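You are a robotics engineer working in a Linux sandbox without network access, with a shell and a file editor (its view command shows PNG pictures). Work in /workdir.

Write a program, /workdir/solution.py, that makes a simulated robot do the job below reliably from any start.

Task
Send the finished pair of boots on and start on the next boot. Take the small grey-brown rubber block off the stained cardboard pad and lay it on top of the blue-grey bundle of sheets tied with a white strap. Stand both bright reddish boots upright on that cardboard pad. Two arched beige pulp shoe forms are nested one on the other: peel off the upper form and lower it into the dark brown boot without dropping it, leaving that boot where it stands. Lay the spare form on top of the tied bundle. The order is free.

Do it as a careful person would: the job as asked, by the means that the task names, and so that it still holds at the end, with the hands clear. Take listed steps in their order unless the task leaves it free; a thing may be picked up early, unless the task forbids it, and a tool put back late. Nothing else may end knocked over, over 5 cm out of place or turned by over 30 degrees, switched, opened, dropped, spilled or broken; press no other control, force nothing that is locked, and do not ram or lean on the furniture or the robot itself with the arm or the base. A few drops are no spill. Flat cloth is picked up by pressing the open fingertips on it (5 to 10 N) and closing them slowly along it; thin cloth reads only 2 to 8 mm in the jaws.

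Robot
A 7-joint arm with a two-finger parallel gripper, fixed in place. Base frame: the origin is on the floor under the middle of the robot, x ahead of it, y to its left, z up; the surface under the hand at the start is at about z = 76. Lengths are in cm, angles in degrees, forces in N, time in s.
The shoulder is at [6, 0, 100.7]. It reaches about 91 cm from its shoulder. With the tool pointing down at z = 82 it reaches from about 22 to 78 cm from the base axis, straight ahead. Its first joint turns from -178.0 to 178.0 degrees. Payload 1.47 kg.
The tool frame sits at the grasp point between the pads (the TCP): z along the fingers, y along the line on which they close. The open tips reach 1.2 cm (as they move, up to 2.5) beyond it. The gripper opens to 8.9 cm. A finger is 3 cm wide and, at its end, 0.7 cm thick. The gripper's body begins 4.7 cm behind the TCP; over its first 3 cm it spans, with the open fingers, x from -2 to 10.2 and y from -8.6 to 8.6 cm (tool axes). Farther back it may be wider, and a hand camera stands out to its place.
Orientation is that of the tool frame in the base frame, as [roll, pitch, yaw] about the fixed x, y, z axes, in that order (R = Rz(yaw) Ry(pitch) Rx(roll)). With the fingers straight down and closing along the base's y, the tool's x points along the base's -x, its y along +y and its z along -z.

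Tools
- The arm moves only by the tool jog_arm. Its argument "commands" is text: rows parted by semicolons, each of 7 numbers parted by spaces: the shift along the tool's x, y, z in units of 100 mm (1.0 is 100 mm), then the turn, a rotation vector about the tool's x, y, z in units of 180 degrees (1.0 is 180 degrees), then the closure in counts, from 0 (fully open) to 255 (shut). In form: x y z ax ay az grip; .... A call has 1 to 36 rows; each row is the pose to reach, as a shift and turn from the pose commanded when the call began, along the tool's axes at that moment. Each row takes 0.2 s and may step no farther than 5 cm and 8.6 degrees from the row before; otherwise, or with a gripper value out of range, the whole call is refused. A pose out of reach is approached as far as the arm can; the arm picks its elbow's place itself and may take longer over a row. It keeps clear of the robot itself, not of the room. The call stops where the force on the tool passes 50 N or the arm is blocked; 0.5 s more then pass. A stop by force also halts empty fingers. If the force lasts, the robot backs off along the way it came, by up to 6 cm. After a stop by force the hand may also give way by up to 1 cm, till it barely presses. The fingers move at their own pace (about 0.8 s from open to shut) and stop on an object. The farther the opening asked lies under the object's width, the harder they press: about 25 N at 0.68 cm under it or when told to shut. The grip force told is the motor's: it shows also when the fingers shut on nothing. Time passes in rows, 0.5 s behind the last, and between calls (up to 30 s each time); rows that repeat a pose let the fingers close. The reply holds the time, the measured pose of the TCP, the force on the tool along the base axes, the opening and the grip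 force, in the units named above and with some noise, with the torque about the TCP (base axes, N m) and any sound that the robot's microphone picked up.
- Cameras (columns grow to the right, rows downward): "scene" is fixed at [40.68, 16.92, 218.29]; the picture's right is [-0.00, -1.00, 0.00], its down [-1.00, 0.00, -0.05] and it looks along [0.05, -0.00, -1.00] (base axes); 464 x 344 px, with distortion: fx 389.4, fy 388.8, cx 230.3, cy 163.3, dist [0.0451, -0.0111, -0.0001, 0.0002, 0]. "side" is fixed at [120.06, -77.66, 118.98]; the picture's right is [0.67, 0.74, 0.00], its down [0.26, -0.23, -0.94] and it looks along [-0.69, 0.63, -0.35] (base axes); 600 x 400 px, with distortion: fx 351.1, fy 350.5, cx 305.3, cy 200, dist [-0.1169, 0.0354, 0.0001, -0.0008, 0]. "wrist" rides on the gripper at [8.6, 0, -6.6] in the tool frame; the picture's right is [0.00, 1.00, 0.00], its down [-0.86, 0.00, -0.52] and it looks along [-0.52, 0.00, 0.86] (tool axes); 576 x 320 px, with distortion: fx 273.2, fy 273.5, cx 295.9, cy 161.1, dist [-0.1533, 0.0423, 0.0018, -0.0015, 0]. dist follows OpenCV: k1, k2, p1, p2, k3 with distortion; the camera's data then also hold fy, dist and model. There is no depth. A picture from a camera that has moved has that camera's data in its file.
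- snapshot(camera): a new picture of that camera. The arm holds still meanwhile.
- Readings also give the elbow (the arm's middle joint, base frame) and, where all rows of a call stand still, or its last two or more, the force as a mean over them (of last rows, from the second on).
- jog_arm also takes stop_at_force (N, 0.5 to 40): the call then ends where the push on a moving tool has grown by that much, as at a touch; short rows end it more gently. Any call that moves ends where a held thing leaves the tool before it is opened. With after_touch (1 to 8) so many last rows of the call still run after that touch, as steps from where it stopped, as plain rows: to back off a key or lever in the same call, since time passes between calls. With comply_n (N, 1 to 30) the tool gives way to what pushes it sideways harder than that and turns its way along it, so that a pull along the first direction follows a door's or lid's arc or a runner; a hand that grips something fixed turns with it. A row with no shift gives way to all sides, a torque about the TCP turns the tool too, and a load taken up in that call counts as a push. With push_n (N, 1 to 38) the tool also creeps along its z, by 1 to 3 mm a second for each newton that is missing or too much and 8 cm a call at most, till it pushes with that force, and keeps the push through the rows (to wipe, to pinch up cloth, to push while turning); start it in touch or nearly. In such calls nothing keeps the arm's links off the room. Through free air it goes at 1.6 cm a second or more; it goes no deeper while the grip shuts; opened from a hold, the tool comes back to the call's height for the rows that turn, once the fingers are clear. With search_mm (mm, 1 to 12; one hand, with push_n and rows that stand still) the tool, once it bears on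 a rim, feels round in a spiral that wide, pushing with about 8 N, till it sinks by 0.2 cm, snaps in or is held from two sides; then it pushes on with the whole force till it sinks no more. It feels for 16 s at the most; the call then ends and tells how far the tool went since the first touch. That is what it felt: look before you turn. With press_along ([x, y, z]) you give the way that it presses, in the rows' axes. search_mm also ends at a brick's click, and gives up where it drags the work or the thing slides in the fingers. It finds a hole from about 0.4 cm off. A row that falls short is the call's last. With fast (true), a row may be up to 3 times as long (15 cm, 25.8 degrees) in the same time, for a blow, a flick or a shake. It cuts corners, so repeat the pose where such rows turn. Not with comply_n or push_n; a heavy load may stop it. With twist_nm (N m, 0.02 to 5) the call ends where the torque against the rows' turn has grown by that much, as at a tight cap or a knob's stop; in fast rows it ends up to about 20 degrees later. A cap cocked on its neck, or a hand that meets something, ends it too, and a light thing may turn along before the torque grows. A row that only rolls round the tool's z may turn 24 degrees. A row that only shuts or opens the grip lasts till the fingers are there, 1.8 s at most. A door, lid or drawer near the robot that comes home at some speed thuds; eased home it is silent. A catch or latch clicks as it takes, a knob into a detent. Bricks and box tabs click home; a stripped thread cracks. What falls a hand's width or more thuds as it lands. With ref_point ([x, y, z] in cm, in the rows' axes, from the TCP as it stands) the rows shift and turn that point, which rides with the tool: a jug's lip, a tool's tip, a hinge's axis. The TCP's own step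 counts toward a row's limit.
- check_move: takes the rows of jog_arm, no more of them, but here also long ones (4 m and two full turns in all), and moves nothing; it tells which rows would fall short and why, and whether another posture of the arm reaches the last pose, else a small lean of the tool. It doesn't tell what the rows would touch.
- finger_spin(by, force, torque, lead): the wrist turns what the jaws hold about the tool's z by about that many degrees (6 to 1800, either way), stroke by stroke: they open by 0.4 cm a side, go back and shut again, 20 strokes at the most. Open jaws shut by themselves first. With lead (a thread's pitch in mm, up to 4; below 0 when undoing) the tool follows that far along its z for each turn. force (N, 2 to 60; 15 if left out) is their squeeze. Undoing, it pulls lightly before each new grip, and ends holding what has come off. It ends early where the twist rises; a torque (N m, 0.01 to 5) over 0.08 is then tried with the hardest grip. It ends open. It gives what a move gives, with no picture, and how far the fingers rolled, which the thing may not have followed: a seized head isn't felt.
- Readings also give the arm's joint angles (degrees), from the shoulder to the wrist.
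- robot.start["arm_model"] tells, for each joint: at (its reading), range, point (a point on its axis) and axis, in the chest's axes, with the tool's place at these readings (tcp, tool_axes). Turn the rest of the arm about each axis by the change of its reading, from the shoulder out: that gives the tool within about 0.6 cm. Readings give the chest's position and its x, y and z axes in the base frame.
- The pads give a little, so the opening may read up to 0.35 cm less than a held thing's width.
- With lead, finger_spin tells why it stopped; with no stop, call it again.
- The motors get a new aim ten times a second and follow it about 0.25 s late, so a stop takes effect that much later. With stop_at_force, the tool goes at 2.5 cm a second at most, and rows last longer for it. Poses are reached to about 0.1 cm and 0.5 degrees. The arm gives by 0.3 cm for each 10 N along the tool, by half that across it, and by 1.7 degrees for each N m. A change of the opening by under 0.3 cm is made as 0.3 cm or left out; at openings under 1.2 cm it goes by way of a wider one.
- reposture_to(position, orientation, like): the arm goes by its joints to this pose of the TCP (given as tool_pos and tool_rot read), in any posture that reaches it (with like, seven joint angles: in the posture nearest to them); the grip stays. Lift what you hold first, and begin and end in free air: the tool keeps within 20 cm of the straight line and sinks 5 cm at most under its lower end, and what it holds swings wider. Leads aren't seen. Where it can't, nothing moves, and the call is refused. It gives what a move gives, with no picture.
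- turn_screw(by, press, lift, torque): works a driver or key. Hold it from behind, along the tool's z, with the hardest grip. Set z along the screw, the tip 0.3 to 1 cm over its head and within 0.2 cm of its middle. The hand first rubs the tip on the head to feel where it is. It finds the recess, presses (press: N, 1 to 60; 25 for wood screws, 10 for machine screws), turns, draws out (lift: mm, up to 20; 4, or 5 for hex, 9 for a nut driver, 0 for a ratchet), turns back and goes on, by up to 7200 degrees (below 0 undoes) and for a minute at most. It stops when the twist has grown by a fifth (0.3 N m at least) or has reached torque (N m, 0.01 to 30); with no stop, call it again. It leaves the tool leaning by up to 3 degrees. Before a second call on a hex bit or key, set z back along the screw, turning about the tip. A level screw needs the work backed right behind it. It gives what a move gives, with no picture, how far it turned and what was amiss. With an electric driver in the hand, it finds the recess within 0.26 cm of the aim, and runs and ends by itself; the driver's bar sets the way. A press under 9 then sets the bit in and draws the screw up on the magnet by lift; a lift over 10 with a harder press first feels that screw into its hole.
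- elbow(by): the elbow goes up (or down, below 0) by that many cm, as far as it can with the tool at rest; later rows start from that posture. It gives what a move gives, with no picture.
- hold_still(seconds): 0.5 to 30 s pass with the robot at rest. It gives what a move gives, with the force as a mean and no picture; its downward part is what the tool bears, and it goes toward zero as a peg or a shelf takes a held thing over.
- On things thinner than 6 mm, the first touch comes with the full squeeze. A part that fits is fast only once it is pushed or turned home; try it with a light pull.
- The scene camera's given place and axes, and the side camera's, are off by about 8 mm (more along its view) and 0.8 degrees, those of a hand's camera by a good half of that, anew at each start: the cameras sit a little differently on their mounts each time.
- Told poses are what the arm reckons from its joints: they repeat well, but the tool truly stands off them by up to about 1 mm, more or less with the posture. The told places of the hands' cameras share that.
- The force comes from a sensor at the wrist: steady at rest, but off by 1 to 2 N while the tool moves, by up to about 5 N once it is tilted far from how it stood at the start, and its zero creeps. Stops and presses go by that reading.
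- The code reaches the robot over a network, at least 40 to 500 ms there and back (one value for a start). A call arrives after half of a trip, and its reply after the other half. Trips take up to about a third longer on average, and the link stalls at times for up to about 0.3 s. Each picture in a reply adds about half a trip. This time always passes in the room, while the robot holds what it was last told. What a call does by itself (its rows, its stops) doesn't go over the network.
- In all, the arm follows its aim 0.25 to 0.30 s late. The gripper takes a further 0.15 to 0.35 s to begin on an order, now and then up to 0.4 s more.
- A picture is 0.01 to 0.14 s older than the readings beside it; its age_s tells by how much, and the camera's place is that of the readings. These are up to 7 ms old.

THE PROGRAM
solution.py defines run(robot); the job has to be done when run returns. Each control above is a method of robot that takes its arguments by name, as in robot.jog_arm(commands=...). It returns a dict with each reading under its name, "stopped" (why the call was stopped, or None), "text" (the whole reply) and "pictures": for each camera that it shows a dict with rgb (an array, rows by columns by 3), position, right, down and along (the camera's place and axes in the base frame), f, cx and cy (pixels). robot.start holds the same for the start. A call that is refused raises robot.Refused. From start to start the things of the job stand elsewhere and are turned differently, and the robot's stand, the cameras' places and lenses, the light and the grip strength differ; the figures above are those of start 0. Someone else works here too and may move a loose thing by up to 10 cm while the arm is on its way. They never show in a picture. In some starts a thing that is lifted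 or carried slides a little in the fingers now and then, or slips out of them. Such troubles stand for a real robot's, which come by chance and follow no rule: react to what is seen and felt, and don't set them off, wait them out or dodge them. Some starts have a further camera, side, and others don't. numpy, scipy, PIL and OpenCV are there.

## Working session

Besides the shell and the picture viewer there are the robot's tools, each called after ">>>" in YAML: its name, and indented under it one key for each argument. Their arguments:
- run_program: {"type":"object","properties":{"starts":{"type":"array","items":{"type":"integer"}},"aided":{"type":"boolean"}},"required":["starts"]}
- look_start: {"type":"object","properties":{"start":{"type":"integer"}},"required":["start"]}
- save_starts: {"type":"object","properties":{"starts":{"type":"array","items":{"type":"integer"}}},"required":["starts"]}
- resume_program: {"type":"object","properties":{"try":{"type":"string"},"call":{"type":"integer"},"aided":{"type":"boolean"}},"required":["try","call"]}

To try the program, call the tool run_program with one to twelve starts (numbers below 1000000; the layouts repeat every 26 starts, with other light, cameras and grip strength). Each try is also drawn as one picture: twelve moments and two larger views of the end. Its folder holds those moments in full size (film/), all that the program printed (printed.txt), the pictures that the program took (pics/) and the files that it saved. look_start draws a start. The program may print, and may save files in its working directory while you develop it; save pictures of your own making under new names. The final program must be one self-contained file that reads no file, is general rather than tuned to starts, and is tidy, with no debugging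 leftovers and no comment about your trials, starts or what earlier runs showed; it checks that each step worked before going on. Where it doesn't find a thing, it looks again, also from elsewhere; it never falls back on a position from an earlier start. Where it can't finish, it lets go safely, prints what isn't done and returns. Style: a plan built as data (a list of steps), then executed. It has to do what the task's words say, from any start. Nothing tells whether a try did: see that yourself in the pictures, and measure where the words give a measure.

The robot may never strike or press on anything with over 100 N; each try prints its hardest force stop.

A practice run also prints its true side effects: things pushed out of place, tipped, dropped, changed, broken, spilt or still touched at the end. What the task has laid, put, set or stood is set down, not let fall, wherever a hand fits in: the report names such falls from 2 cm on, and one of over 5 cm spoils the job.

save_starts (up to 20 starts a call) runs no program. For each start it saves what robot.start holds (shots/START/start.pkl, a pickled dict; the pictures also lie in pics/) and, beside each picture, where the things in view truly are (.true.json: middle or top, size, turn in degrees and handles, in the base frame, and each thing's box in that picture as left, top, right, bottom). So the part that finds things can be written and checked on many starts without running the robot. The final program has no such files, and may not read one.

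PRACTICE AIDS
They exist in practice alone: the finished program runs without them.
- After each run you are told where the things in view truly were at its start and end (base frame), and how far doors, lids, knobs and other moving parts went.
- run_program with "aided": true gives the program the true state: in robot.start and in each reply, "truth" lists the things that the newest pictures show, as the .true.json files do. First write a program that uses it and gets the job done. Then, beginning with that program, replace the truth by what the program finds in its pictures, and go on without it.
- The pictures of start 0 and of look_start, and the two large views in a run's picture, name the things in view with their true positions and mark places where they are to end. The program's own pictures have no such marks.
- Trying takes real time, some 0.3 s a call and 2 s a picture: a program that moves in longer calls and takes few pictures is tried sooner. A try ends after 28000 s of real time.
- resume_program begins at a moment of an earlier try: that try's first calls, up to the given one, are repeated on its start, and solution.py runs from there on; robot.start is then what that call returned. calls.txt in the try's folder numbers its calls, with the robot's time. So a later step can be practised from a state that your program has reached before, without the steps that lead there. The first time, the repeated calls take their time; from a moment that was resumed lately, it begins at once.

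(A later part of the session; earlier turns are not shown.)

```bash
cd /workdir; ls; ls dev src; wc -l src/*; cat dev/build.sh; cat src/a_geometry.py
```

```text
data
dev
pics
runs
shots
solution.py
src
start0
dev:
aided.sh
ba.py
ba_all.py
body.py
build.sh
c_aided.py
cam.py
ds.py
e1.py
e10.py
e11.py
e12.py
e13.py
e14.py
e14h.py
e2.py
e3.py
e4.py
e5.py
e6.py
e7.py
e8.py
e9.py
ev1.py
ev2.py
ev3.py
fin.py
full.py
hull.py
ins.py
jumps.py
lib0.py
m.png
m_scene0.png
m_scene1.png
m_side.png
m_wrist0.png
m_wrist1.png
mk.sh
mont.py
par.sh
peel.py
shape.py
shape2.py
sub.py
sum2.py
t.py
t2.py
t3.py
tab.py
tol.py
tr.py
truth.py
v1.py
z_rec.py

src:
a_geometry.py
b_arm.py
c_sight.py
c_things.py
d_choice.py
e_job.py
  356 src/a_geometry.py
   92 src/b_arm.py
  166 src/c_sight.py
  174 src/c_things.py
  180 src/d_choice.py
  292 src/e_job.py
 1260 total
#!/bin/bash
cd /workdir; cat src/a_geometry.py src/b_arm.py src/c_sight.py src/c_things.py src/d_choice.py src/e_job.py $1 > solution.py; python -B -c "import solution"
"""Clear the pad, stand the finished boots on it and put a shoe form into the next boot.

Lengths are in cm, angles in degrees and forces in N, all in the robot's base frame.
A thing's own frame has x toward its toe (or along its length) and its origin under its middle.
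"""
import heapq
import math
from collections.abc import Callable
from contextlib import suppress
from dataclasses import dataclass, replace
from functools import cache
from itertools import product

import cv2
import numpy as np
from scipy import ndimage
from scipy.spatial import cKDTree
from scipy.spatial.transform import Rotation

# ---------------------------------------------------------------- geometry

UP = np.array([0.0, 0.0, 1.0])
FINGERS_DOWN = np.diag([1.0, -1.0, -1.0])
SHOULDER = np.array([6.0, 0.0, 100.7])


class Setback(Exception):
    """A step did not work out and has to be begun anew."""


def unit(v):
    v = np.asarray(v, float)
    return v / np.sqrt((v * v).sum(-1, keepdims=True) + 1e-18)


def wrap(angle, period=360.0):
    return (angle + period / 2) % period - period / 2


def heading(yaw):
    return np.array([np.cos(np.radians(yaw)), np.sin(np.radians(yaw)), 0.0])


def about_z(yaw):
    c, s, _ = heading(yaw)
    return np.array([[c, -s, 0.0], [s, c, 0.0], [0.0, 0.0, 1.0]])


def about_y(pitch):
    c, s, _ = heading(pitch)
    return np.array([[c, 0.0, s], [0.0, 1.0, 0.0], [-s, 0.0, c]])


def pitched(yaw, pitch):
    """Tool axes with the fingers pointing toward yaw, pitch below level, the camera ahead."""
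    return about_z(yaw) @ about_y(pitch - 90.0) @ FINGERS_DOWN


def bearing(point):
    return np.degrees(np.arctan2(point[1] - SHOULDER[1], point[0] - SHOULDER[0]))


def flat(points):
    """Points seen from above, as complex numbers."""
    return points[..., 0] + 1j * points[..., 1]


def grid(*axes):
    return np.stack(np.meshgrid(*axes, indexing="ij"), -1).reshape(-1, len(axes)).astype(float)


@dataclass(frozen=True, eq=False)
class Pose:
    at: np.ndarray
    axes: np.ndarray

    def __matmul__(self, other):
        return Pose(self.at + self.axes @ other.at, self.axes @ other.axes)

    def inverse(self):
        return Pose(-self.axes.T @ self.at, self.axes.T)

    def carry(self, points):
        return np.asarray(points, float) @ self.axes.T + self.at

    def shifted(self, by):
        return Pose(self.at + by, self.axes)

    def raised(self, by):
        return self.shifted(by * UP)

    def backed(self, by):
        return self.shifted(-by * self.axes[:, 2])

    def yaw_and_lean(self):
        """A tool pose as a turn about the vertical, within half a turn of the arm, and a lean."""
        _, _, z, w = Rotation.from_matrix(self.axes @ FINGERS_DOWN).as_quat()
        yaw = bearing(self.at) + wrap(2 * np.degrees(np.arctan2(z, w)) - bearing(self.at))
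        return yaw, Rotation.from_matrix(about_z(-yaw) @ self.axes @ FINGERS_DOWN).as_rotvec()


STAY = Pose(np.zeros(3), np.eye(3))


def blend(start, end, arc=False):
    """The tool pose at any share of a move; on an arc the hand turns the way that spares its last joint."""
    (yaw0, lean0), (yaw1, lean1) = start.yaw_and_lean(), end.yaw_and_lean()
    swing, turn = (bearing(end.at) - bearing(start.at), yaw1 - yaw0) if arc else (0.0, wrap(yaw1 - yaw0))
    near, far = start.at - SHOULDER, about_z(-swing) @ (end.at - SHOULDER)

    def pose_at(share):
        lean = Rotation.from_rotvec(lean0 + share * (lean1 - lean0)).as_matrix()
        return Pose(SHOULDER + about_z(share * swing) @ (near + share * (far - near)),
                    about_z(yaw0 + share * turn) @ lean @ FINGERS_DOWN)
    return pose_at


def between(start, end, stride=4.0, swing=7.0, arc=False):
    """Tool poses along a move, each within a stride and a swing of the one before."""
    (yaw0, lean0), (yaw1, lean1) = start.yaw_and_lean(), end.yaw_and_lean()
    turn = np.hypot(yaw1 - yaw0 if arc else wrap(yaw1 - yaw0), np.degrees(np.linalg.norm(lean1 - lean0)))
    count = max(1, math.ceil(max(np.linalg.norm(end.at - start.at) / stride, turn / swing)))
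    return list(map(blend(start, end, arc), np.arange(1, count + 1) / count))


def through(poses, stride=4.0, swing=7.0):
    return [pose for a, b in zip(poses, poses[1:]) for pose in between(a, b, stride, swing)]


# ---------------------------------------------------------------- the things

LEDGE_Z, BELT_Z, PAD_Z, BUNDLE_Z = 76.0, 75.5, 75.9, 81.5
PAD_HALF = np.array([22.5, 11.25])
BUNDLE_HALF = np.array([20.0, 14.0])
MOST_OVERHANG = 2.4
SHAFT_X, SHAFT_HALF, RIM_Z = -6.77, np.array([6.0, 3.69]), 17.12


def rim(scale=1.0, count=48):
    """The edge of a boot's opening."""
    t = np.linspace(0, 2 * np.pi, count, endpoint=False)
    return np.column_stack([SHAFT_X + scale * SHAFT_HALF[0] * np.cos(t), scale * SHAFT_HALF[1] * np.sin(t),
                            RIM_Z + 0.21 * np.cos(t) + 0.4 * np.cos(2 * t)])


def arch(foot_x, foot_z, half_width, top_x, top_z, squareness=0.75):
    """A rounded cross-section from one lower edge over the top to the other."""
    t = np.linspace(0, np.pi, 13)
    rise = np.abs(np.sin(t)) ** squareness
    return np.column_stack([foot_x + (top_x - foot_x) * rise,
                            half_width * np.sign(np.cos(t)) * np.abs(np.cos(t)) ** squareness,
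                            foot_z + (top_z - foot_z) * rise])


SOLE = np.array([(x, side * y, 0.0) for side in (-1, 1) for x, y in
                 [(-13.0, 0.8), (-12, 2.5), (-10, 3.8), (-8, 4.2), (-4, 4.2), (0, 4.7), (4, 5.15),
                  (7, 5.0), (10, 4.0), (12, 2.7), (13.4, 0.8)]])
VAMP = [arch(x, 2.5, half_width, x, top) for x, half_width, top in
        [(-2, 3.9, 12.5), (1, 4.2, 10.2), (4, 4.4, 8.7), (7, 4.2, 8.0), (10, 3.4, 6.9), (12, 2.1, 5.3),
         (12.8, 0.6, 3.8)]]
BOOT = np.vstack([SOLE, SOLE + 2 * UP, *VAMP, *[rim(1.04, 24) - drop * UP for drop in (0, 3, 6, 9, 12)],
                  [[-13.3, 0, 18.6], [-13.4, 0, 19.7]]])
FORM_ARCHES = [arch(*section, squareness=0.94) for section in
               [(7.79, 0.0, 2.2, 7.44, 2.39), (6.42, 0.0, 2.79, 6.21, 3.81), (3.0, 0.0, 3.04, 3.0, 4.32),
                (0.0, 0.0, 3.17, 0.0, 4.94), (-3.15, 0.0, 3.38, -1.95, 5.66), (-5.12, 1.83, 3.27, -4.31, 6.47),
                (-6.49, 4.67, 2.95, -6.41, 7.7), (-7.12, 6.62, 2.45, -8.06, 9.48)]]
FORM = np.vstack(FORM_ARCHES)
BLOCK = grid([-3.9, 0, 3.9], [-2.6, 0, 2.6], [0, 2.2])
SHAPES = {"boot": BOOT, "form": FORM, "block": BLOCK,
          "pad": grid([-PAD_HALF[0], PAD_HALF[0]], [-PAD_HALF[1], PAD_HALF[1]], [0]),
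          "bundle": grid(np.linspace(-23.5, 23.5, 24), np.linspace(-14.5, 14.5, 15), [-3, 0])}


@dataclass(frozen=True)
class Thing:
    """Where a thing stands; z is its foot, or the top of the pad and of the bundle."""
    kind: str
    x: float
    y: float
    z: float
    yaw: float

    @property
    def at(self):
        return np.array([self.x, self.y, self.z])

    @property
    def pose(self):
        return Pose(self.at, about_z(self.yaw))

    @property
    def points(self):
        return self.pose.carry(SHAPES[self.kind])

    @property
    def focus(self):
        """The point to look at: the middle, or a boot's opening."""
        return self.pose.carry([SHAFT_X, 0.0, RIM_Z]) if self.kind == "boot" else self.at

    @property
    def half(self):
        return BUNDLE_HALF if self.kind == "bundle" else SHAPES[self.kind][:, :2].max(0)

    def margin(self, points):
        """How far the points lie inside the edge of this pad or bundle."""
        return float((self.half - np.abs(self.pose.inverse().carry(points)[..., :2])).min())


def rests_on(thing, support):
    return support.margin(thing.points) > (-MOST_OVERHANG - 0.8 if thing.kind == "boot" else 1.0)


# ---------------------------------------------------------------- reach and clearance

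UPPER_ARM, FOREARM, WRIST_OFFSET, HAND_LENGTH = 29.77, 35.12, 7.6, 24.7
UPPER_ARM_SKEW, FOREARM_SKEW = 10.16, 12.75
SHORTEST_STRETCH, LONGEST_STRETCH = 17.0, 64.2
EASY_ROLL = 155.0
FULL_GAP = 8.88
STAND_POST = grid([-11.0, -9.0], [15.5, 17.5], np.arange(76, 160, 3))
CAMERA = Pose(np.array([8.6, 0.0, -6.6]),
              np.array([[0.0, -0.8562, -0.5166], [1.0, 0.0, 0.0], [0.0, -0.5166, 0.8562]]))


def stretch(at, along):
    """The least distance from shoulder to wrist for tool points and finger directions."""
    back = SHOULDER - (at - HAND_LENGTH * along)
    axial = (back * along).sum(-1)
    return np.hypot(axial, np.sqrt(np.maximum((back ** 2).sum(-1) - axial ** 2, 0)) - WRIST_OFFSET)


@cache
def hand_balls(gap):
    """Balls (x, y, z, radius) that cover the hand, in the tool frame, the fingers first."""
    half = gap / 2
    fingers = [(x, s * (half + 0.5), z, 0.8) for s in (-1, 1) for x in (-0.8, 0.8) for z in (1.2, -1.2)]
    links = [(0, s * y, z, r) for s in (-1, 1) for y, z, r in
             [(half + 1.3, -3.5, 1.5), (half + 2.6, -6.2, 1.7), (2.0, -8.2, 3.0)]]
    body = [(0, 0, -13, 4.3), (0, 0, -19, 4.6), (0, 0, -HAND_LENGTH, 4.6), (-5.3, 0, -12.5, 2.3), (9, 0, -7.5, 2.7)]
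    return np.array(fingers + links + body, float)


FINGER_BALLS = 8


def arm_frame(pose):
    """Elbow, wrist, forearm direction and wrist hinge with the elbow straight up; None out of reach."""
    along = pose.axes[:, 2]
    flange = pose.at - HAND_LENGTH * along
    ahead = heading(bearing(flange))
    upright = UP * (ahead @ along) - ahead * along[2]
    forearm = unit(flange - SHOULDER)
    for _ in range(3):
        across = forearm - along * (forearm @ along)
        outward = unit(across + upright * (0.1 - 2 * min(across @ upright, 0.0)))
        wrist = flange - WRIST_OFFSET * outward
        span = np.linalg.norm(wrist - SHOULDER)
        if not SHORTEST_STRETCH < span < LONGEST_STRETCH:
            return None
        line = (wrist - SHOULDER) / span
        above = unit(UP - line * line[2])
        foot = (UPPER_ARM ** 2 - FOREARM ** 2 + span ** 2) / (2 * span)
        height = np.sqrt(UPPER_ARM ** 2 - foot ** 2)
        slope = -np.radians(FOREARM_SKEW) - np.arctan2(height, span - foot)
        forearm = line * np.cos(slope) + above * np.sin(slope)
    if (wrist - SHOULDER) @ ahead < 12:
        return None
    return SHOULDER + foot * line + height * above, wrist, forearm, outward


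def angle_about(axis, start, end):
    return np.degrees(np.arctan2(np.cross(start, end) @ axis, start @ end))


def elbow_up_joints(pose):
    elbow, wrist, forearm, outward = arm_frame(pose)
    right, hinge = heading(bearing(wrist) - 90), np.cross(pose.axes[:, 2], outward)
    shoulder = angle_about(-right, UP, elbow - SHOULDER) - UPPER_ARM_SKEW
    return [bearing(wrist), shoulder, 0.0, angle_about(-right, UP, forearm) % 360 - shoulder,
            angle_about(forearm, right, hinge), angle_about(-hinge, forearm, pose.axes[:, 2]),
            angle_about(pose.axes[:, 2], outward, pose.axes[:, 0])]


def wrist_roll(pose):
    return abs(elbow_up_joints(pose)[6]) if arm_frame(pose) else np.inf


def arm_balls(pose, gap):
    """Balls that cover hand and arm, or None for a pose out of reach."""
    frame = arm_frame(pose)
    if frame is None:
        return None
    elbow, wrist, forearm, _ = frame
    right = heading(bearing(wrist) - 90)
    centres = [(SHOULDER + elbow) / 2, (SHOULDER + 3 * elbow) / 4, elbow, elbow + 7 * right,
               wrist - 29 * forearm + 6 * right, wrist - 24 * forearm, wrist - 19 * forearm, wrist - 14 * forearm,
               wrist - 7 * forearm + 5 * right, wrist + 5 * right, wrist]
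    hand = hand_balls(gap)
    return np.vstack([np.column_stack([pose.carry(hand[:, :3]), hand[:, 3]]),
                      np.column_stack([centres, np.full(len(centres), 5.0)])])


class Obstacles:
    def __init__(self, things):
        self.tree = cKDTree(np.vstack([STAND_POST] + [thing.points for thing in things if thing.kind != "pad"]))

    def distance(self, points):
        return min(self.tree.query(points, distance_upper_bound=8.0)[0].min(), 8.0)

    def room(self, pose, gap, load=None):
        """The least clearance of arm, hand and load (points in the tool frame); -inf out of reach."""
        balls = arm_balls(pose, gap)
        if balls is None:
            return -np.inf
        rooms = [(self.tree.query(balls[:, :3])[0] - balls[:, 3]).min(),
                 (balls[FINGER_BALLS:, 2] - balls[FINGER_BALLS:, 3]).min() - BELT_Z]
        if load is not None:
            points = pose.carry(load)
            rooms += [self.distance(points), 2 * (points[:, 2].min() - LEDGE_Z)]
        return min(rooms)


def route(start, end, obstacles, gap, load, wanted_room):
    """Tool poses round the shoulder, swerving up or aside where that is needed to keep clear."""
    stride = 3.0
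    last = max(len(between(start, end, stride, 6.0, arc=True)), 2)
    pose_at = blend(start, end, arc=True)

    def place(node):
        return pose_at(node[0] / last).shifted(stride * np.array(node[1:]))

    @cache
    def room(node):
        return obstacles.room(place(node), gap, load)

    first, goal = (0, 0, 0, 0), (last, 0, 0, 0)
    moves = [move for move in product((0, 1), *[(-1, 0, 1)] * 3) if 0 < np.abs(move).sum() <= 2]
    least_room = min(room(first), room(goal), 1.5) - 0.3
    frontier, visited = [(0.0, 0.0, [first])], set()
    while frontier and len(visited) < 12000:
        _, cost, nodes = heapq.heappop(frontier)
        node = nodes[-1]
        if node == goal:
            smooth = ndimage.convolve1d(np.array(nodes, float), [0.2, 0.6, 0.2], axis=0)
            return through([start] + [place(node) for node in smooth[1:-1]] + [end], 4.6, 8.0)
        if node in visited:
            continue
        visited.add(node)
        for move in moves:
            new = tuple(a + b for a, b in zip(node, move))
            if new in visited or new[0] > last or new[3] < 0 or not room(new) > least_room:
                continue
            toll = 1 + 0.05 * new[3] + 12 * max(1 - room(new) / wanted_room, 0) ** 2
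            total = cost + toll * math.dist(new, node)
            heapq.heappush(frontier, (total + 1.7 * math.dist(new, goal), total, nodes + [new]))
    raise Setback("there is no clear way for the arm")
```

```bash
cd /workdir; cat src/b_arm.py src/d_choice.py
```

```text
# ---------------------------------------------------------------- the arm

ROWS_PER_CALL, ROWS_PER_LEG = 36, 12


class Arm:
    """The robot's arm and gripper, driven by poses in the base frame."""

    def __init__(self, robot):
        self.robot = robot
        self.opening = FULL_GAP
        self.note(robot.start)

    def note(self, reply):
        self.pose = Pose(np.array(reply["tool_pos"], float),
                         Rotation.from_euler("xyz", reply["tool_rot"], degrees=True).as_matrix())
        self.gap, self.squeeze = reply["finger_gap"], reply["gripper_force"]
        self.force = np.array(reply["contact_force"], float)
        self.joints = reply["joint angles"]
        return reply.get("stopped")

    def jog(self, offsets, **guards):
        closure = round(255 * (1 - self.opening / FULL_GAP))
        rows = [np.r_[offset.at / 10, Rotation.from_matrix(offset.axes).as_rotvec() / np.pi] for offset in offsets]
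        commands = "; ".join(" ".join(f"{value:.5f}" for value in row) + f" {closure}" for row in rows)
        try:
            return self.note(self.robot.jog_arm(commands=commands, **guards))
        except self.robot.Refused as refusal:
            raise Setback(f"a move was refused: {refusal}") from refusal

    def follow(self, poses, **guards):
        """Pass through the poses; returns why the move was stopped, or None."""
        for first in range(0, len(poses), ROWS_PER_CALL - 1):
            lead_in = between(self.pose, poses[first], 4.8, 8.3)
            here = self.pose.inverse()
            stopped = self.jog([here @ pose for pose in lead_in + poses[first + 1:first + ROWS_PER_CALL - 1]], **guards)
            if stopped:
                return stopped
        return None

    def cruise(self, poses):
        """Follow poses through free air, bringing the elbow back up whenever it drifts aside."""
        for first in range(0, len(poses), ROWS_PER_LEG):
            leg = poses[first:first + ROWS_PER_LEG]
            stopped = self.follow(leg)
            if not stopped and abs(self.joints[2]) > 12 and wrist_roll(leg[-1]) < EASY_ROLL:
                stopped = self.square_up(leg[-1])
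            if stopped:
                return stopped
        return None

    def line(self, pose, stride=2.0, **guards):
        return self.follow(between(self.pose, pose, stride), **guards)

    def ease_wrist(self):
        """Bring a hand that is wound past half a turn back within it, so that routes unwind it."""
        yaw, roll = self.pose.yaw_and_lean()[0] - bearing(self.pose.at), self.joints[4] + self.joints[6]
        if yaw * roll > 120 ** 2:
            return self.line(Pose(self.pose.at, about_z(185 * np.sign(yaw) - yaw) @ self.pose.axes))
        return None

    def fingers(self, opening):
        self.opening = float(np.clip(opening, 0.0, FULL_GAP))
        if self.jog([STAY]):
            self.jog([STAY])

    def close_gently(self, narrowest, bite=0.45):
        """Close in small steps until the fingers are held back by at least the bite."""
        while narrowest < self.gap < self.opening + bite:
            self.fingers(self.opening - 0.32)

    def pinch_lightly(self, narrowest, widest):
        """Feel the width of what lies between the fingers, then just hold it."""
        self.fingers(widest)
        self.close_gently(narrowest, 0.12)
        for _ in range(3):
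            width = self.gap
            self.fingers(width + 0.3)
            self.fingers(width - 0.28)
            if self.gap < narrowest or self.gap > self.opening + 0.2:
                return

    def square_up(self, pose):
        """Take up a pose in free air again with the elbow up, where the arm finds a way to."""
        angles = Rotation.from_matrix(pose.axes).as_euler("xyz", degrees=True)
        try:
            return self.note(self.robot.reposture_to(position=pose.at.tolist(), orientation=angles.tolist(),
                                                     like=[float(angle) for angle in elbow_up_joints(pose)]))
        except self.robot.Refused:
            return None


# ---------------------------------------------------------------- choosing grips and places

STANDOFF = 9.0
HOVER = 3.0
LEAST_ROOM = 1.0
TONGUE = np.array([-6.8, 0.0, 6.9])
# The tongue's x and z in the boot's frame and the form's toe-down pitch, from above the shaft to the insole.
WAY_INTO_BOOT = [(-4.0, 37.0, 39), (-3.4, 36.0, 73), (-3.0, 32.0, 73), (-2.2, 27.0, 73), (-1.9, 24.0, 73),
                 (-2.0, 22.0, 69), (-2.3, 21.0, 65), (-2.8, 19.9, 60), (-3.2, 19.1, 56), (-3.6, 18.5, 51),
                 (-4.2, 18.25, 44)]
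DEEP_ENOUGH = 8


class Blocked(Setback):
    """A step cannot be done as things stand; another one may clear the way."""


@dataclass(frozen=True, eq=False)
class Grip:
    """A way to hold a thing; the poses are those of the tool in the thing's frame."""
    pose: Pose
    standoff: Pose
    opening: float
    holding_gaps: tuple
    cost: float
    gentle: bool = False


def fingertips_at(point, yaw, pitch, overreach):
    return Pose(np.array(point, float), pitched(yaw, pitch)).backed(overreach)


def block_grip(yaw, pitch, short):
    tips = UP * (0.4 + 1.5 * np.cos(np.radians(pitch))) - short * heading(yaw)
    cost = (90 - pitch) / 100 + short / 4
    if yaw % 180:
        pose = fingertips_at(tips, yaw, pitch, 1.6)
        return Grip(pose, pose.backed(STANDOFF), FULL_GAP, (7.1, 8.2), cost + 0.3)
    pose = fingertips_at(tips, yaw, pitch, 2.2)
    return Grip(pose, pose.backed(STANDOFF), 8.0, (4.5, 5.6), cost)


def shaft_grip(side, yaw, pitch):
    """A pinch of a side wall of the shaft, leaning toward the toe or the heel for reach."""
    lean = np.cos(np.radians(pitch))
    tips = np.array([SHAFT_X, side * 3.75, 13.1 + 1.4 * lean]) + 3.2 * lean * heading(yaw)
    pose = fingertips_at(tips, yaw, pitch, 2.45)
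    return Grip(pose, pose.raised(STANDOFF), 3.0, (0.15, 1.4), 1.5 * lean ** 2)


def tongue_grip(tips, pitch):
    """A grip high on the tongue, where it misses the form underneath."""
    pose = fingertips_at(tips, 0, pitch, 2.1)
    return Grip(pose, pose.raised(STANDOFF), 7.4, (4.0, 5.9), abs(pitch - 62) / 50, gentle=True)


def arch_grip(yaw, pitch):
    pose = fingertips_at((-1.0, 0, 2.4), yaw, pitch, 2.1)
    return Grip(pose, pose.backed(STANDOFF + 2), FULL_GAP, (4.4, 6.2), (90 - pitch) / 25, gentle=True)


BLOCK_GRIPS = [block_grip(*way) for way in product((0, 90, 180, 270), range(90, 25, -5), (0.0, 0.8))]
SHAFT_GRIPS = [shaft_grip(*way) for way in product((-1, 1), (0, 180), (90, 80, 72, 64, 56))]
PEELING_GRIPS = [[tongue_grip(tips, pitch) for pitch in (62, 72, 52)]
                 for tips in ((-6.0, 0.0, 6.8), (-5.4, 0.0, 6.55), (-5.0, 0.0, 6.2))]
ARCH_GRIPS = [arch_grip(*way) for way in product((0, 180), (90, 75))]


def apart_from(world, *names):
    return [thing for name, thing in world.items() if name not in names]


def usable(grips, thing, others):
    """The grips that the arm can get to, the cheapest first; tight and twisted ones cost more."""
    obstacles = Obstacles(others)
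    rooms = [min(obstacles.room(thing.pose @ grip.pose, grip.opening),
                 obstacles.room(thing.pose @ grip.standoff, FULL_GAP)) for grip in grips]
    rated = [replace(grip, cost=grip.cost + max(2.5 - room, 0) + 2 * (wrist_roll(thing.pose @ grip.pose) > EASY_ROLL))
             for grip, room in zip(grips, rooms) if room > LEAST_ROOM]
    return sorted(rated, key=lambda grip: grip.cost)


class Places:
    """All the ways in which a kind of thing can be stood on the pad or the bundle."""

    def __init__(self, kind, support):
        self.kind, self.support = kind, support
        spacing, self.enough = (1.0, 1.5) if kind == "boot" else (2.0, 7.0)
        self.outline = flat(cv2.convexHull(SHAPES[kind][:, :2].astype(np.float32))[:, 0])
        local = grid(np.arange(-18, 18.1, spacing), np.arange(-6, 6.1, spacing), np.arange(0, 360, 7.5 * spacing))
        edge = flat(local)[:, None] + np.exp(1j * np.radians(local[:, 2:])) * self.outline
        margins = np.minimum(support.half[0] - np.abs(edge.real), support.half[1] - np.abs(edge.imag)).min(1)
        fits = margins > (-MOST_OVERHANG if kind == "boot" else 2.5)
        self.margins, self.yaws = margins[fits], support.yaw + local[fits, 2]
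        self.middles = flat(support.pose.carry(local[fits] * [1, 1, 0]))
        self.turns = np.exp(1j * np.radians(self.yaws))

    def thing(self, i):
        return Thing(self.kind, self.middles[i].real, self.middles[i].imag, self.support.z, self.yaws[i])

    def spread(self, points):
        return self.middles[:, None] + self.turns[:, None] * points

    def gaps_to(self, points):
        edge = self.spread(np.r_[self.outline, self.outline / 2])
        distances = cKDTree(points[:, :2]).query(np.dstack([edge.real, edge.imag]), distance_upper_bound=8.0)[0]
        return distances.min(1).clip(max=8.0)

    def costs_of(self, grip):
        """What it costs to hold the thing by this grip at each place; inf out of reach."""
        tool, along = self.spread(flat(grip.pose.at))[:, 0], self.turns * flat(grip.pose.axes[:, 2])
        level = np.ones(len(tool))
        span = stretch(np.column_stack([tool.real, tool.imag, level * (self.support.z + grip.pose.at[2] + HOVER)]),
                       np.column_stack([along.real, along.imag, level * grip.pose.axes[2, 2]]))
        twist = np.abs(np.angle(self.turns * flat(grip.pose.axes[:, 0]) / (tool - flat(SHOULDER)), deg=True))
        return np.where((span < LONGEST_STRETCH - 1.5) & (twist < 110), grip.cost + twist / 150, np.inf)

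    def worth(self, thing, grips):
        costs = np.min([self.costs_of(grip) for grip in grips], 0)
        return self.margins.clip(max=self.enough) - costs - (np.abs(self.middles - flat(thing.at)) / 50) ** 2 / self.enough

    def left_to_partner(self, partner_worth, side):
        """For each place of one boot, the worth of the best that remains for the other, rather on its own side."""
        others = np.flatnonzero(np.isfinite(partner_worth))
        others = others[::len(others) // 800 + 1]
        spine, radii = self.spread(np.array([-9.0, -4.5, 0.0, 4.5, 8.7])), (4.2, 4.4, 4.9, 5.2, 4.7)
        gaps = np.full((len(spine), len(others)), np.inf)
        for i, j in product(range(len(radii)), repeat=2):
            gaps = np.minimum(gaps, np.abs(spine[:, i, None] - spine[others, j]) - radii[i] - radii[j])
        shafts = spine[:, 0] - flat(SHOULDER)
        crossed = side * np.angle(shafts[others] / shafts[:, None]) < 0
        worth = partner_worth[others] + 0.6 * gaps.clip(max=3.0) - 2.0 * crossed
        return np.where(gaps > 1.5, worth, -20.0).max(1, initial=-20.0)


def choose_move(world, name, support_name, grips):
    """The grip and the place that put a thing well inside the support's edge, clear of the rest."""
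    thing, support = world[name], world[support_name]
    grips = usable(grips, thing, apart_from(world, name))
    if not grips:
        raise Blocked(f"the hand cannot get at the {name}")
    places = Places(thing.kind, support)
    gaps = places.gaps_to(np.vstack([other.points for other in apart_from(world, name, support_name, "pad")]))
    scores = places.worth(thing, grips) + 0.6 * gaps.clip(max=places.enough + 1.5)
    free = gaps > (LEAST_ROOM if name in PAIR else 4.0)
    if name in PAIR:
        partner = world[PAIR[1 - PAIR.index(name)]]
        if not rests_on(partner, support):
            partner_grips = usable(SHAFT_GRIPS, partner, apart_from(world, *PAIR)) or grips
            side = bearing(partner.at) - bearing(thing.at)
            scores += places.left_to_partner(places.worth(partner, partner_grips), side)
    elif name == "block":
        scores += places.gaps_to(support.at[None]).clip(max=5.0)

    obstacles = Obstacles(apart_from(world, name, support_name))
    costs = np.array([places.costs_of(grip) for grip in grips])
    for i in [i for i in np.argsort(-scores) if free[i] and np.isfinite(scores[i])][:300]:
        place = places.thing(i)
        for grip in [grips[k] for k in np.argsort(costs[:, i]) if np.isfinite(costs[k, i])]:
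            if all(obstacles.room(place.pose @ pose, grip.opening) > LEAST_ROOM
                   for pose in (grip.pose, grip.pose.raised(HOVER), grip.standoff)):
                return grip, place
    raise Blocked(f"there is no place for the {name} on the {support_name}")


def way_into(boot, grip):
    """The tool poses that thread a form toe first down the shaft, the fingertips staying above the rim."""
    poses = [Pose(np.array([x, 0.0, z]), about_y(pitch)) @ grip.pose.shifted(-TONGUE) for x, z, pitch in WAY_INTO_BOOT]
    return [boot.pose @ pose.raised(max(RIM_Z + 0.5 - pose.backed(-2.1).at[2], 0.0)) for pose in poses]


def choose_tongue_grip(world, name, boot_name, grips):
    """The grip by which the arm can both peel off the form and bring it into the boot."""
    obstacles = Obstacles(apart_from(world, name, boot_name, "spare form"))
    for grip in usable(grips, world[name], apart_from(world, name, "spare form")):
        if all(obstacles.room(pose, 5.5) > LEAST_ROOM for pose in way_into(world[boot_name], grip)):
            return grip
    raise Blocked(f"the arm cannot bring the {name} into the {boot_name}")
```

```bash
cd /workdir; cat src/e_job.py; cat dev/z_rec.py
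```

```text
# ---------------------------------------------------------------- handling

# Bearings, distance from the shoulder and pitch of the hand; the second round is for what the first one misses.
SURVEY_ROUNDS = [((-88, -44, 0, 44, 88), 36, 53), ((-100, -66, -22, 22, 66, 100), 44, 58)]
THINGS = {"pad", "bundle", "block", *PAIR, "dark boot", "upper form", "spare form"}


class Job:
    """The arm, what is known of the things, and the moves that all steps share."""

    def __init__(self, robot):
        self.robot, self.arm = robot, Arm(robot)
        self.eyes = None
        self.world = {}
        self.held = None
        self.grip = None

    def obstacles(self):
        return Obstacles(apart_from(self.world, self.held))

    def load(self):
        """The points of the held thing in the tool frame."""
        return self.grip.pose.inverse().carry(SHAPES[self.world[self.held].kind]) if self.held else None

    def travel(self, pose):
        self.expect_free(self.arm.ease_wrist())
        way = route(self.arm.pose, pose, self.obstacles(), self.arm.gap, self.load(), 4.5 if self.held else 6.0)
        self.expect_free(self.arm.cruise(way))

    def expect_free(self, stopped):
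        """Check that a move ran to its end, with what was held still in the fingers."""
        if self.held and not self.has_hold():
            name, self.held = self.held, None
            raise Setback(f"the {name} is not in the fingers")
        if stopped:
            raise Setback(f"the arm was stopped: {stopped}")

    def has_hold(self):
        narrowest, widest = self.grip.holding_gaps
        if self.grip.gentle:
            self.arm.close_gently(narrowest)
        return narrowest < self.arm.gap < widest and self.arm.squeeze > 2.5

    def picture(self):
        return self.robot.snapshot(camera="wrist")["pictures"]["wrist"]

    def view_past_load(self, picture):
        view = self.eyes.view(picture, self.arm.gap)
        return view.past([view.hand.carry(self.load())]) if self.held else view

    def survey(self):
        """Look all round and note where the things are."""
        pictures, held = [], {self.held: self.world[self.held]} if self.held else {}
        for bearings, distance, pitch in SURVEY_ROUNDS:
            for yaw in sorted(bearings, reverse=bool(bearing(self.arm.pose.at) > 0)):
                self.travel(Pose(SHOULDER + distance * heading(yaw) + 32 * UP, pitched(yaw, pitch)))
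                pictures.append(self.picture())
            self.eyes = self.eyes or Eyes(pictures)
            self.world = find_things(list(map(self.view_past_load, pictures)), self.world) | held
            if THINGS <= set(self.world):
                return

    def look_at(self, name, distance, sides=(0.0,)):
        """Look down on a thing, with it to these sides of the picture; tells whether it is about where it was."""
        thing, obstacles, pictures = self.world[name], self.obstacles(), []
        yaw = bearing(thing.focus)
        if self.held:
            yaw += np.clip(wrap(thing.yaw - yaw, 180), -60, 60)

        def room(pose):
            return min(obstacles.room(pose, self.arm.gap, self.load()), obstacles.room(pose.backed(2), self.arm.gap), 4)

        for side in sides:
            sights = [CAMERA.carry((distance + extra) * np.array([side, -0.15, 1])) for extra in (0, 6, 12)]
            stances = [pitched(yaw, pitch) for pitch in (62, 54, 72, 46, 82, 38, 92)]
            pose = max((Pose(thing.focus - axes @ sight, axes) for sight, axes in product(sights, stances)), key=room)
            if room(pose) > LEAST_ROOM:
                self.travel(pose)
                pictures.append(self.picture())
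        return self.refresh(name, pictures)

    def refresh(self, name, pictures=None):
        """Note just where a thing in sight is; tells whether it is about where it was."""
        thing = self.world[name]
        boots = bodies(other for other in self.world.values() if other.kind == "boot" != thing.kind)
        found = find_again([self.view_past_load(picture).past(boots) for picture in pictures or [self.picture()]], thing)
        self.world[name] = found or thing
        return found is not None

    def check_grip(self):
        """See how the held thing now sits between the fingers."""
        view = self.eyes.view(self.picture(), self.arm.gap)
        seen = find_in_hand(view, self.world[self.held].kind, view.hand @ self.grip.pose.inverse(), view.hand.backed(-1.5).at)
        self.grip = replace(self.grip, pose=seen.inverse() @ view.hand,
                            standoff=seen.inverse() @ view.hand @ self.grip.pose.inverse() @ self.grip.standoff)

    def pick(self, name, choose):
        """Take hold of a thing; choose() gives the grip and the place, anew whenever it has moved."""
        arm = self.arm
        grip, place = choose()
        for _ in range(3):
            self.travel(self.world[name].pose @ grip.standoff)
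            if not self.refresh(name):
                raise Setback(f"the {name} is not where it was")
            grip, place = choose()
            if len(between(arm.pose, self.world[name].pose @ grip.standoff, 2.5, 12.0)) == 1:
                break
        else:
            self.travel(self.world[name].pose @ grip.standoff)
        standoff, pose = self.world[name].pose @ grip.standoff, self.world[name].pose @ grip.pose
        arm.fingers(grip.opening)
        self.expect_free(arm.line(blend(standoff, pose)(0.35)))
        self.expect_free(arm.line(pose, 0.5, stop_at_force=8))
        if grip.gentle:
            arm.pinch_lightly(*grip.holding_gaps)
        else:
            arm.fingers(0)
        self.held, self.grip = name, grip
        self.expect_free(arm.line(pose.raised(HOVER), 0.6))
        return place

    def set_down(self, place):
        """Lower the held thing onto a place until it touches, and let go."""
        arm, pose = self.arm, place.pose @ self.grip.pose
        self.travel(pose.raised(HOVER))
        self.check_grip()
        pose = place.pose @ self.grip.pose
        arm.follow(between(arm.pose, pose.raised(0.8), 0.5) + between(pose.raised(0.8), pose.raised(-0.5), 0.12),
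                   stop_at_force=7 if place.kind == "boot" else 3)
        self.expect_free(None)
        self.let_go(place, arm.pose @ self.grip.pose.inverse() @ self.grip.standoff)

    def let_go(self, place, way_out):
        self.arm.fingers(self.grip.opening)
        self.world[self.held], self.held = place, None
        self.expect_free(self.arm.line(way_out, 1.2))
        self.arm.fingers(FULL_GAP)

    def recover(self):
        """After a setback, put back what is held and get the hand clear."""
        arm = self.arm
        if self.held:
            with suppress(Setback):
                self.set_down(self.world[self.held])
        if self.held:
            arm.line(arm.pose.raised(BELT_Z - arm.pose.carry(self.load())[:, 2].min()), 0.4, stop_at_force=5)
            self.held = None
        arm.fingers(max(arm.gap + 1.0, 3.0))
        arm.line(arm.pose.raised(np.clip(115 - arm.pose.at[2], 0, STANDOFF)), stop_at_force=10)
        arm.fingers(FULL_GAP)


def put_on(job, step):
    if step.thing == "spare form" and nested(job.world):
        raise Blocked("the upper form still sits on it")
    if step.target == "pad" and not job.look_at("pad", 44):
        raise Setback("the pad is not where it was")
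    place = job.pick(step.thing, lambda: choose_move(job.world, step.thing, step.target, step.grips))
    job.set_down(place)
    if not job.refresh(step.thing):
        raise Setback(f"the {step.thing} is not where it was put")


def peel_off(job, step):
    """Lift the upper form alone; where the other one comes along, put both back and grip farther forward."""
    for grips in step.grips:
        if not job.look_at(step.thing, 28):
            raise Setback(f"the {step.thing} is not where it was")
        on_the_other = nested(job.world)
        job.pick(step.thing, lambda: (choose_tongue_grip(job.world, step.thing, step.target, grips), None))
        job.expect_free(job.arm.line(job.arm.pose.raised(8), 1.0))
        job.check_grip()
        if not on_the_other or job.look_at("spare form", 32, (-0.53,)):
            return
        job.set_down(job.world[step.thing])
    raise Setback("the forms do not come apart")


def feel_along(arm, way):
    """Go down the way, yielding to light touches; returns the poses that were reached."""
    unloaded = []
    for pose in way[:2]:
        arm.follow(between(arm.pose, pose) + [pose] * 3)
        unloaded.append(arm.force)
    pitches = np.array(WAY_INTO_BOOT)[:, 2]
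    shares = (pitches - pitches[0]) / (pitches[1] - pitches[0])
    eased, passed = np.zeros(3), way[:2]
    for pose, share in zip(way[2:], shares[2:]):
        for _ in range(5):
            stopped = arm.line(pose.shifted(eased), 0.5, stop_at_force=8)
            push = arm.force - (1 - share) * unloaded[0] - share * unloaded[1]
            if np.linalg.norm(push) > 0.9:
                eased += np.clip(0.1 * push, -0.2, 0.2)
            if not stopped and np.linalg.norm(push) < 2.5:
                passed.append(arm.pose)
                break
        else:
            break
    return passed


def put_into(job, step):
    arm = job.arm
    peel_off(job, step)
    if not job.look_at(step.target, 25, (-0.53, 0.53)):
        job.survey()
        if step.target not in job.world or not job.look_at(step.target, 25, (-0.53, 0.53)):
            raise Setback(f"the {step.target} is not to be seen")
    boot = job.world[step.target]
    job.travel(way_into(boot, job.grip)[0])
    job.check_grip()
    passed = feel_along(arm, way_into(boot, job.grip))
    if len(passed) <= DEEP_ENOUGH or not hides_toe(job.eyes.view(job.picture(), arm.gap), boot):
        arm.follow(through([arm.pose] + passed[::-1], 0.7, 4.0))
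        job.expect_free("the form does not go down the shaft")
    job.expect_free(None)
    job.let_go(form_inside(boot), arm.pose.backed(STANDOFF))
    if not holds_form([job.view_past_load(job.picture())], boot):
        raise Setback("the form does not show in the boot")


def lies_on(world, step):
    return rests_on(world[step.thing], world[step.target])


def sits_in(world, step):
    return math.dist(world[step.thing].at, form_inside(world[step.target]).at) < 3


# ---------------------------------------------------------------- the plan

@dataclass(frozen=True)
class Step:
    words: str
    thing: str
    target: str
    grips: list
    act: Callable
    check: Callable

    def missing(self, world):
        return [name for name in (self.thing, self.target) if name not in world]

    def done(self, world):
        return not self.missing(world) and self.check(world, self)


PLAN = [
    Step("lay the rubber block on the bundle", "block", "bundle", BLOCK_GRIPS, put_on, lies_on),
    Step("stand one reddish boot on the pad", "first boot", "pad", SHAFT_GRIPS, put_on, lies_on),
    Step("stand the other reddish boot on the pad", "second boot", "pad", SHAFT_GRIPS, put_on, lies_on),
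    Step("lower the upper form into the dark boot", "upper form", "dark boot", PEELING_GRIPS, put_into, sits_in),
    Step("lay the spare form on the bundle", "spare form", "bundle", ARCH_GRIPS, put_on, lies_on),
]
ROUNDS, ATTEMPTS = 3, 2


def carry_out(job, step):
    """Do a step unless it is done; after a setback, look round afresh and begin it again."""
    for _ in range(ATTEMPTS):
        if step.missing(job.world) or step.done(job.world):
            return
        try:
            step.act(job, step)
        except Blocked as reason:
            print(f"Putting off '{step.words}': {reason}.")
            return
        except Setback as reason:
            print(f"Setback in '{step.words}': {reason}.")
            job.recover()
            job.survey()


def run(robot):
    job = Job(robot)
    for _ in range(ROUNDS + 1):
        try:
            for step in PLAN:
                carry_out(job, step)
            job.survey()
        except Setback as reason:
            print(f"Setback in looking round: {reason}.")
            with suppress(Setback):
                job.recover()
        if all(step.done(job.world) for step in PLAN):
            print("All done.")
            return
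    for step in PLAN:
        if not step.done(job.world):
            print(f"Not done: {step.words}.", *[f"The {name} was not found." for name in step.missing(job.world)])

import pickle,sys
SHOTS=[]
class Rec:
    def __init__(s,r): s.r=r; s.start=r.start; s.Refused=r.Refused; s.n=0; s.log=open('log.txt','w'); s.gap=8.88; Rec.me=s
    def __getattr__(s,k):
        def f(**kw):
            r=getattr(s.r,k)(**kw); s.n+=1
            fr=sys._getframe(1); st=[]; nm=''
            while fr and len(st)<6 and fr.f_code.co_name not in('run','carry_out'):
                st.append(fr.f_code.co_name); nm=nm or fr.f_locals.get('name',''); fr=fr.f_back
            st='<'.join(x for x in st if x not in('jog','follow','w'))
            if 'tool_pos' in r:
                s.gap=r['finger_gap']; snd=[l for l in r['text'].split('\n') if 'sound' in l or 'hear' in l]
                print(s.n,st,'t',r['time_s'],r['tool_pos'],'F',r['contact_force'],'T',r['wrist_torque'],'gap',r['finger_gap'],r['gripper_force'],'q',np.round(r['joint angles']).astype(int).tolist(),r.get('stopped') or '',*snd,file=s.log)
                if snd: print('!SOUND',s.n,st,snd)
            else: print(s.n,st,'shot',len(SHOTS),file=s.log)
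            if k=='snapshot': SHOTS.append(dict(tag='survey' if 'survey' in st else nm or st,n=s.n,pic=r['pictures']['wrist'],gap=s.gap,truth=r.get('truth',[])))
            if r.get('stopped') and ('set_down' not in st or 'left the tool' in r['stopped']): print('!STOP',s.n,st,r['stopped'][:70])
            if 'truth' in r: print('      ',' | '.join('%s %s y%d t%d'%(t['name'][:11],t['centre'],t['yaw'],t['tilt']) for t in r['truth'] if 'tilt' in t),file=s.log)
            s.log.flush()
            return r
        return f
def _wrap(n):
    o=getattr(Job,n)
    def w(job,*a):
        W=dict(job.world); g=job.grip; r=o(job,*a)
        if n=='check_grip':
            d=g.pose@job.grip.pose.inverse(); e=np.r_[job.grip.pose.backed(-2).at-g.pose.backed(-2).at,Rotation.from_matrix(d.axes).as_rotvec(degrees=True)].round(2)
            print('#grip',job.held,e,file=Rec.me.log)
            if np.abs(e[:3]).max()>.7 or np.abs(e[3:]).max()>5 or np.abs(e).max()<.005: print('!GRIP',Rec.me.n,job.held,e.round(1))
        for k,t in job.world.items():
            if W.get(k)!=t:
                print('#seen',k,np.round([t.x,t.y,t.z,t.yaw],2),file=Rec.me.log)
                if k in W and min(math.dist(t.at,u.at) for u in W.values() if u.kind==t.kind)>1.8: print('!MOVED',Rec.me.n,k,(t.at-W[k].at).round(1))
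        if r is False: print('!UNSEEN',Rec.me.n,a[0])
        return r
    setattr(Job,n,w)
for _n in('refresh','survey','check_grip'): _wrap(_n)
_run=run
def run(robot):
    try: _run(Rec(robot))
    finally: pickle.dump(SHOTS,open('myshots.pkl','wb'))
```

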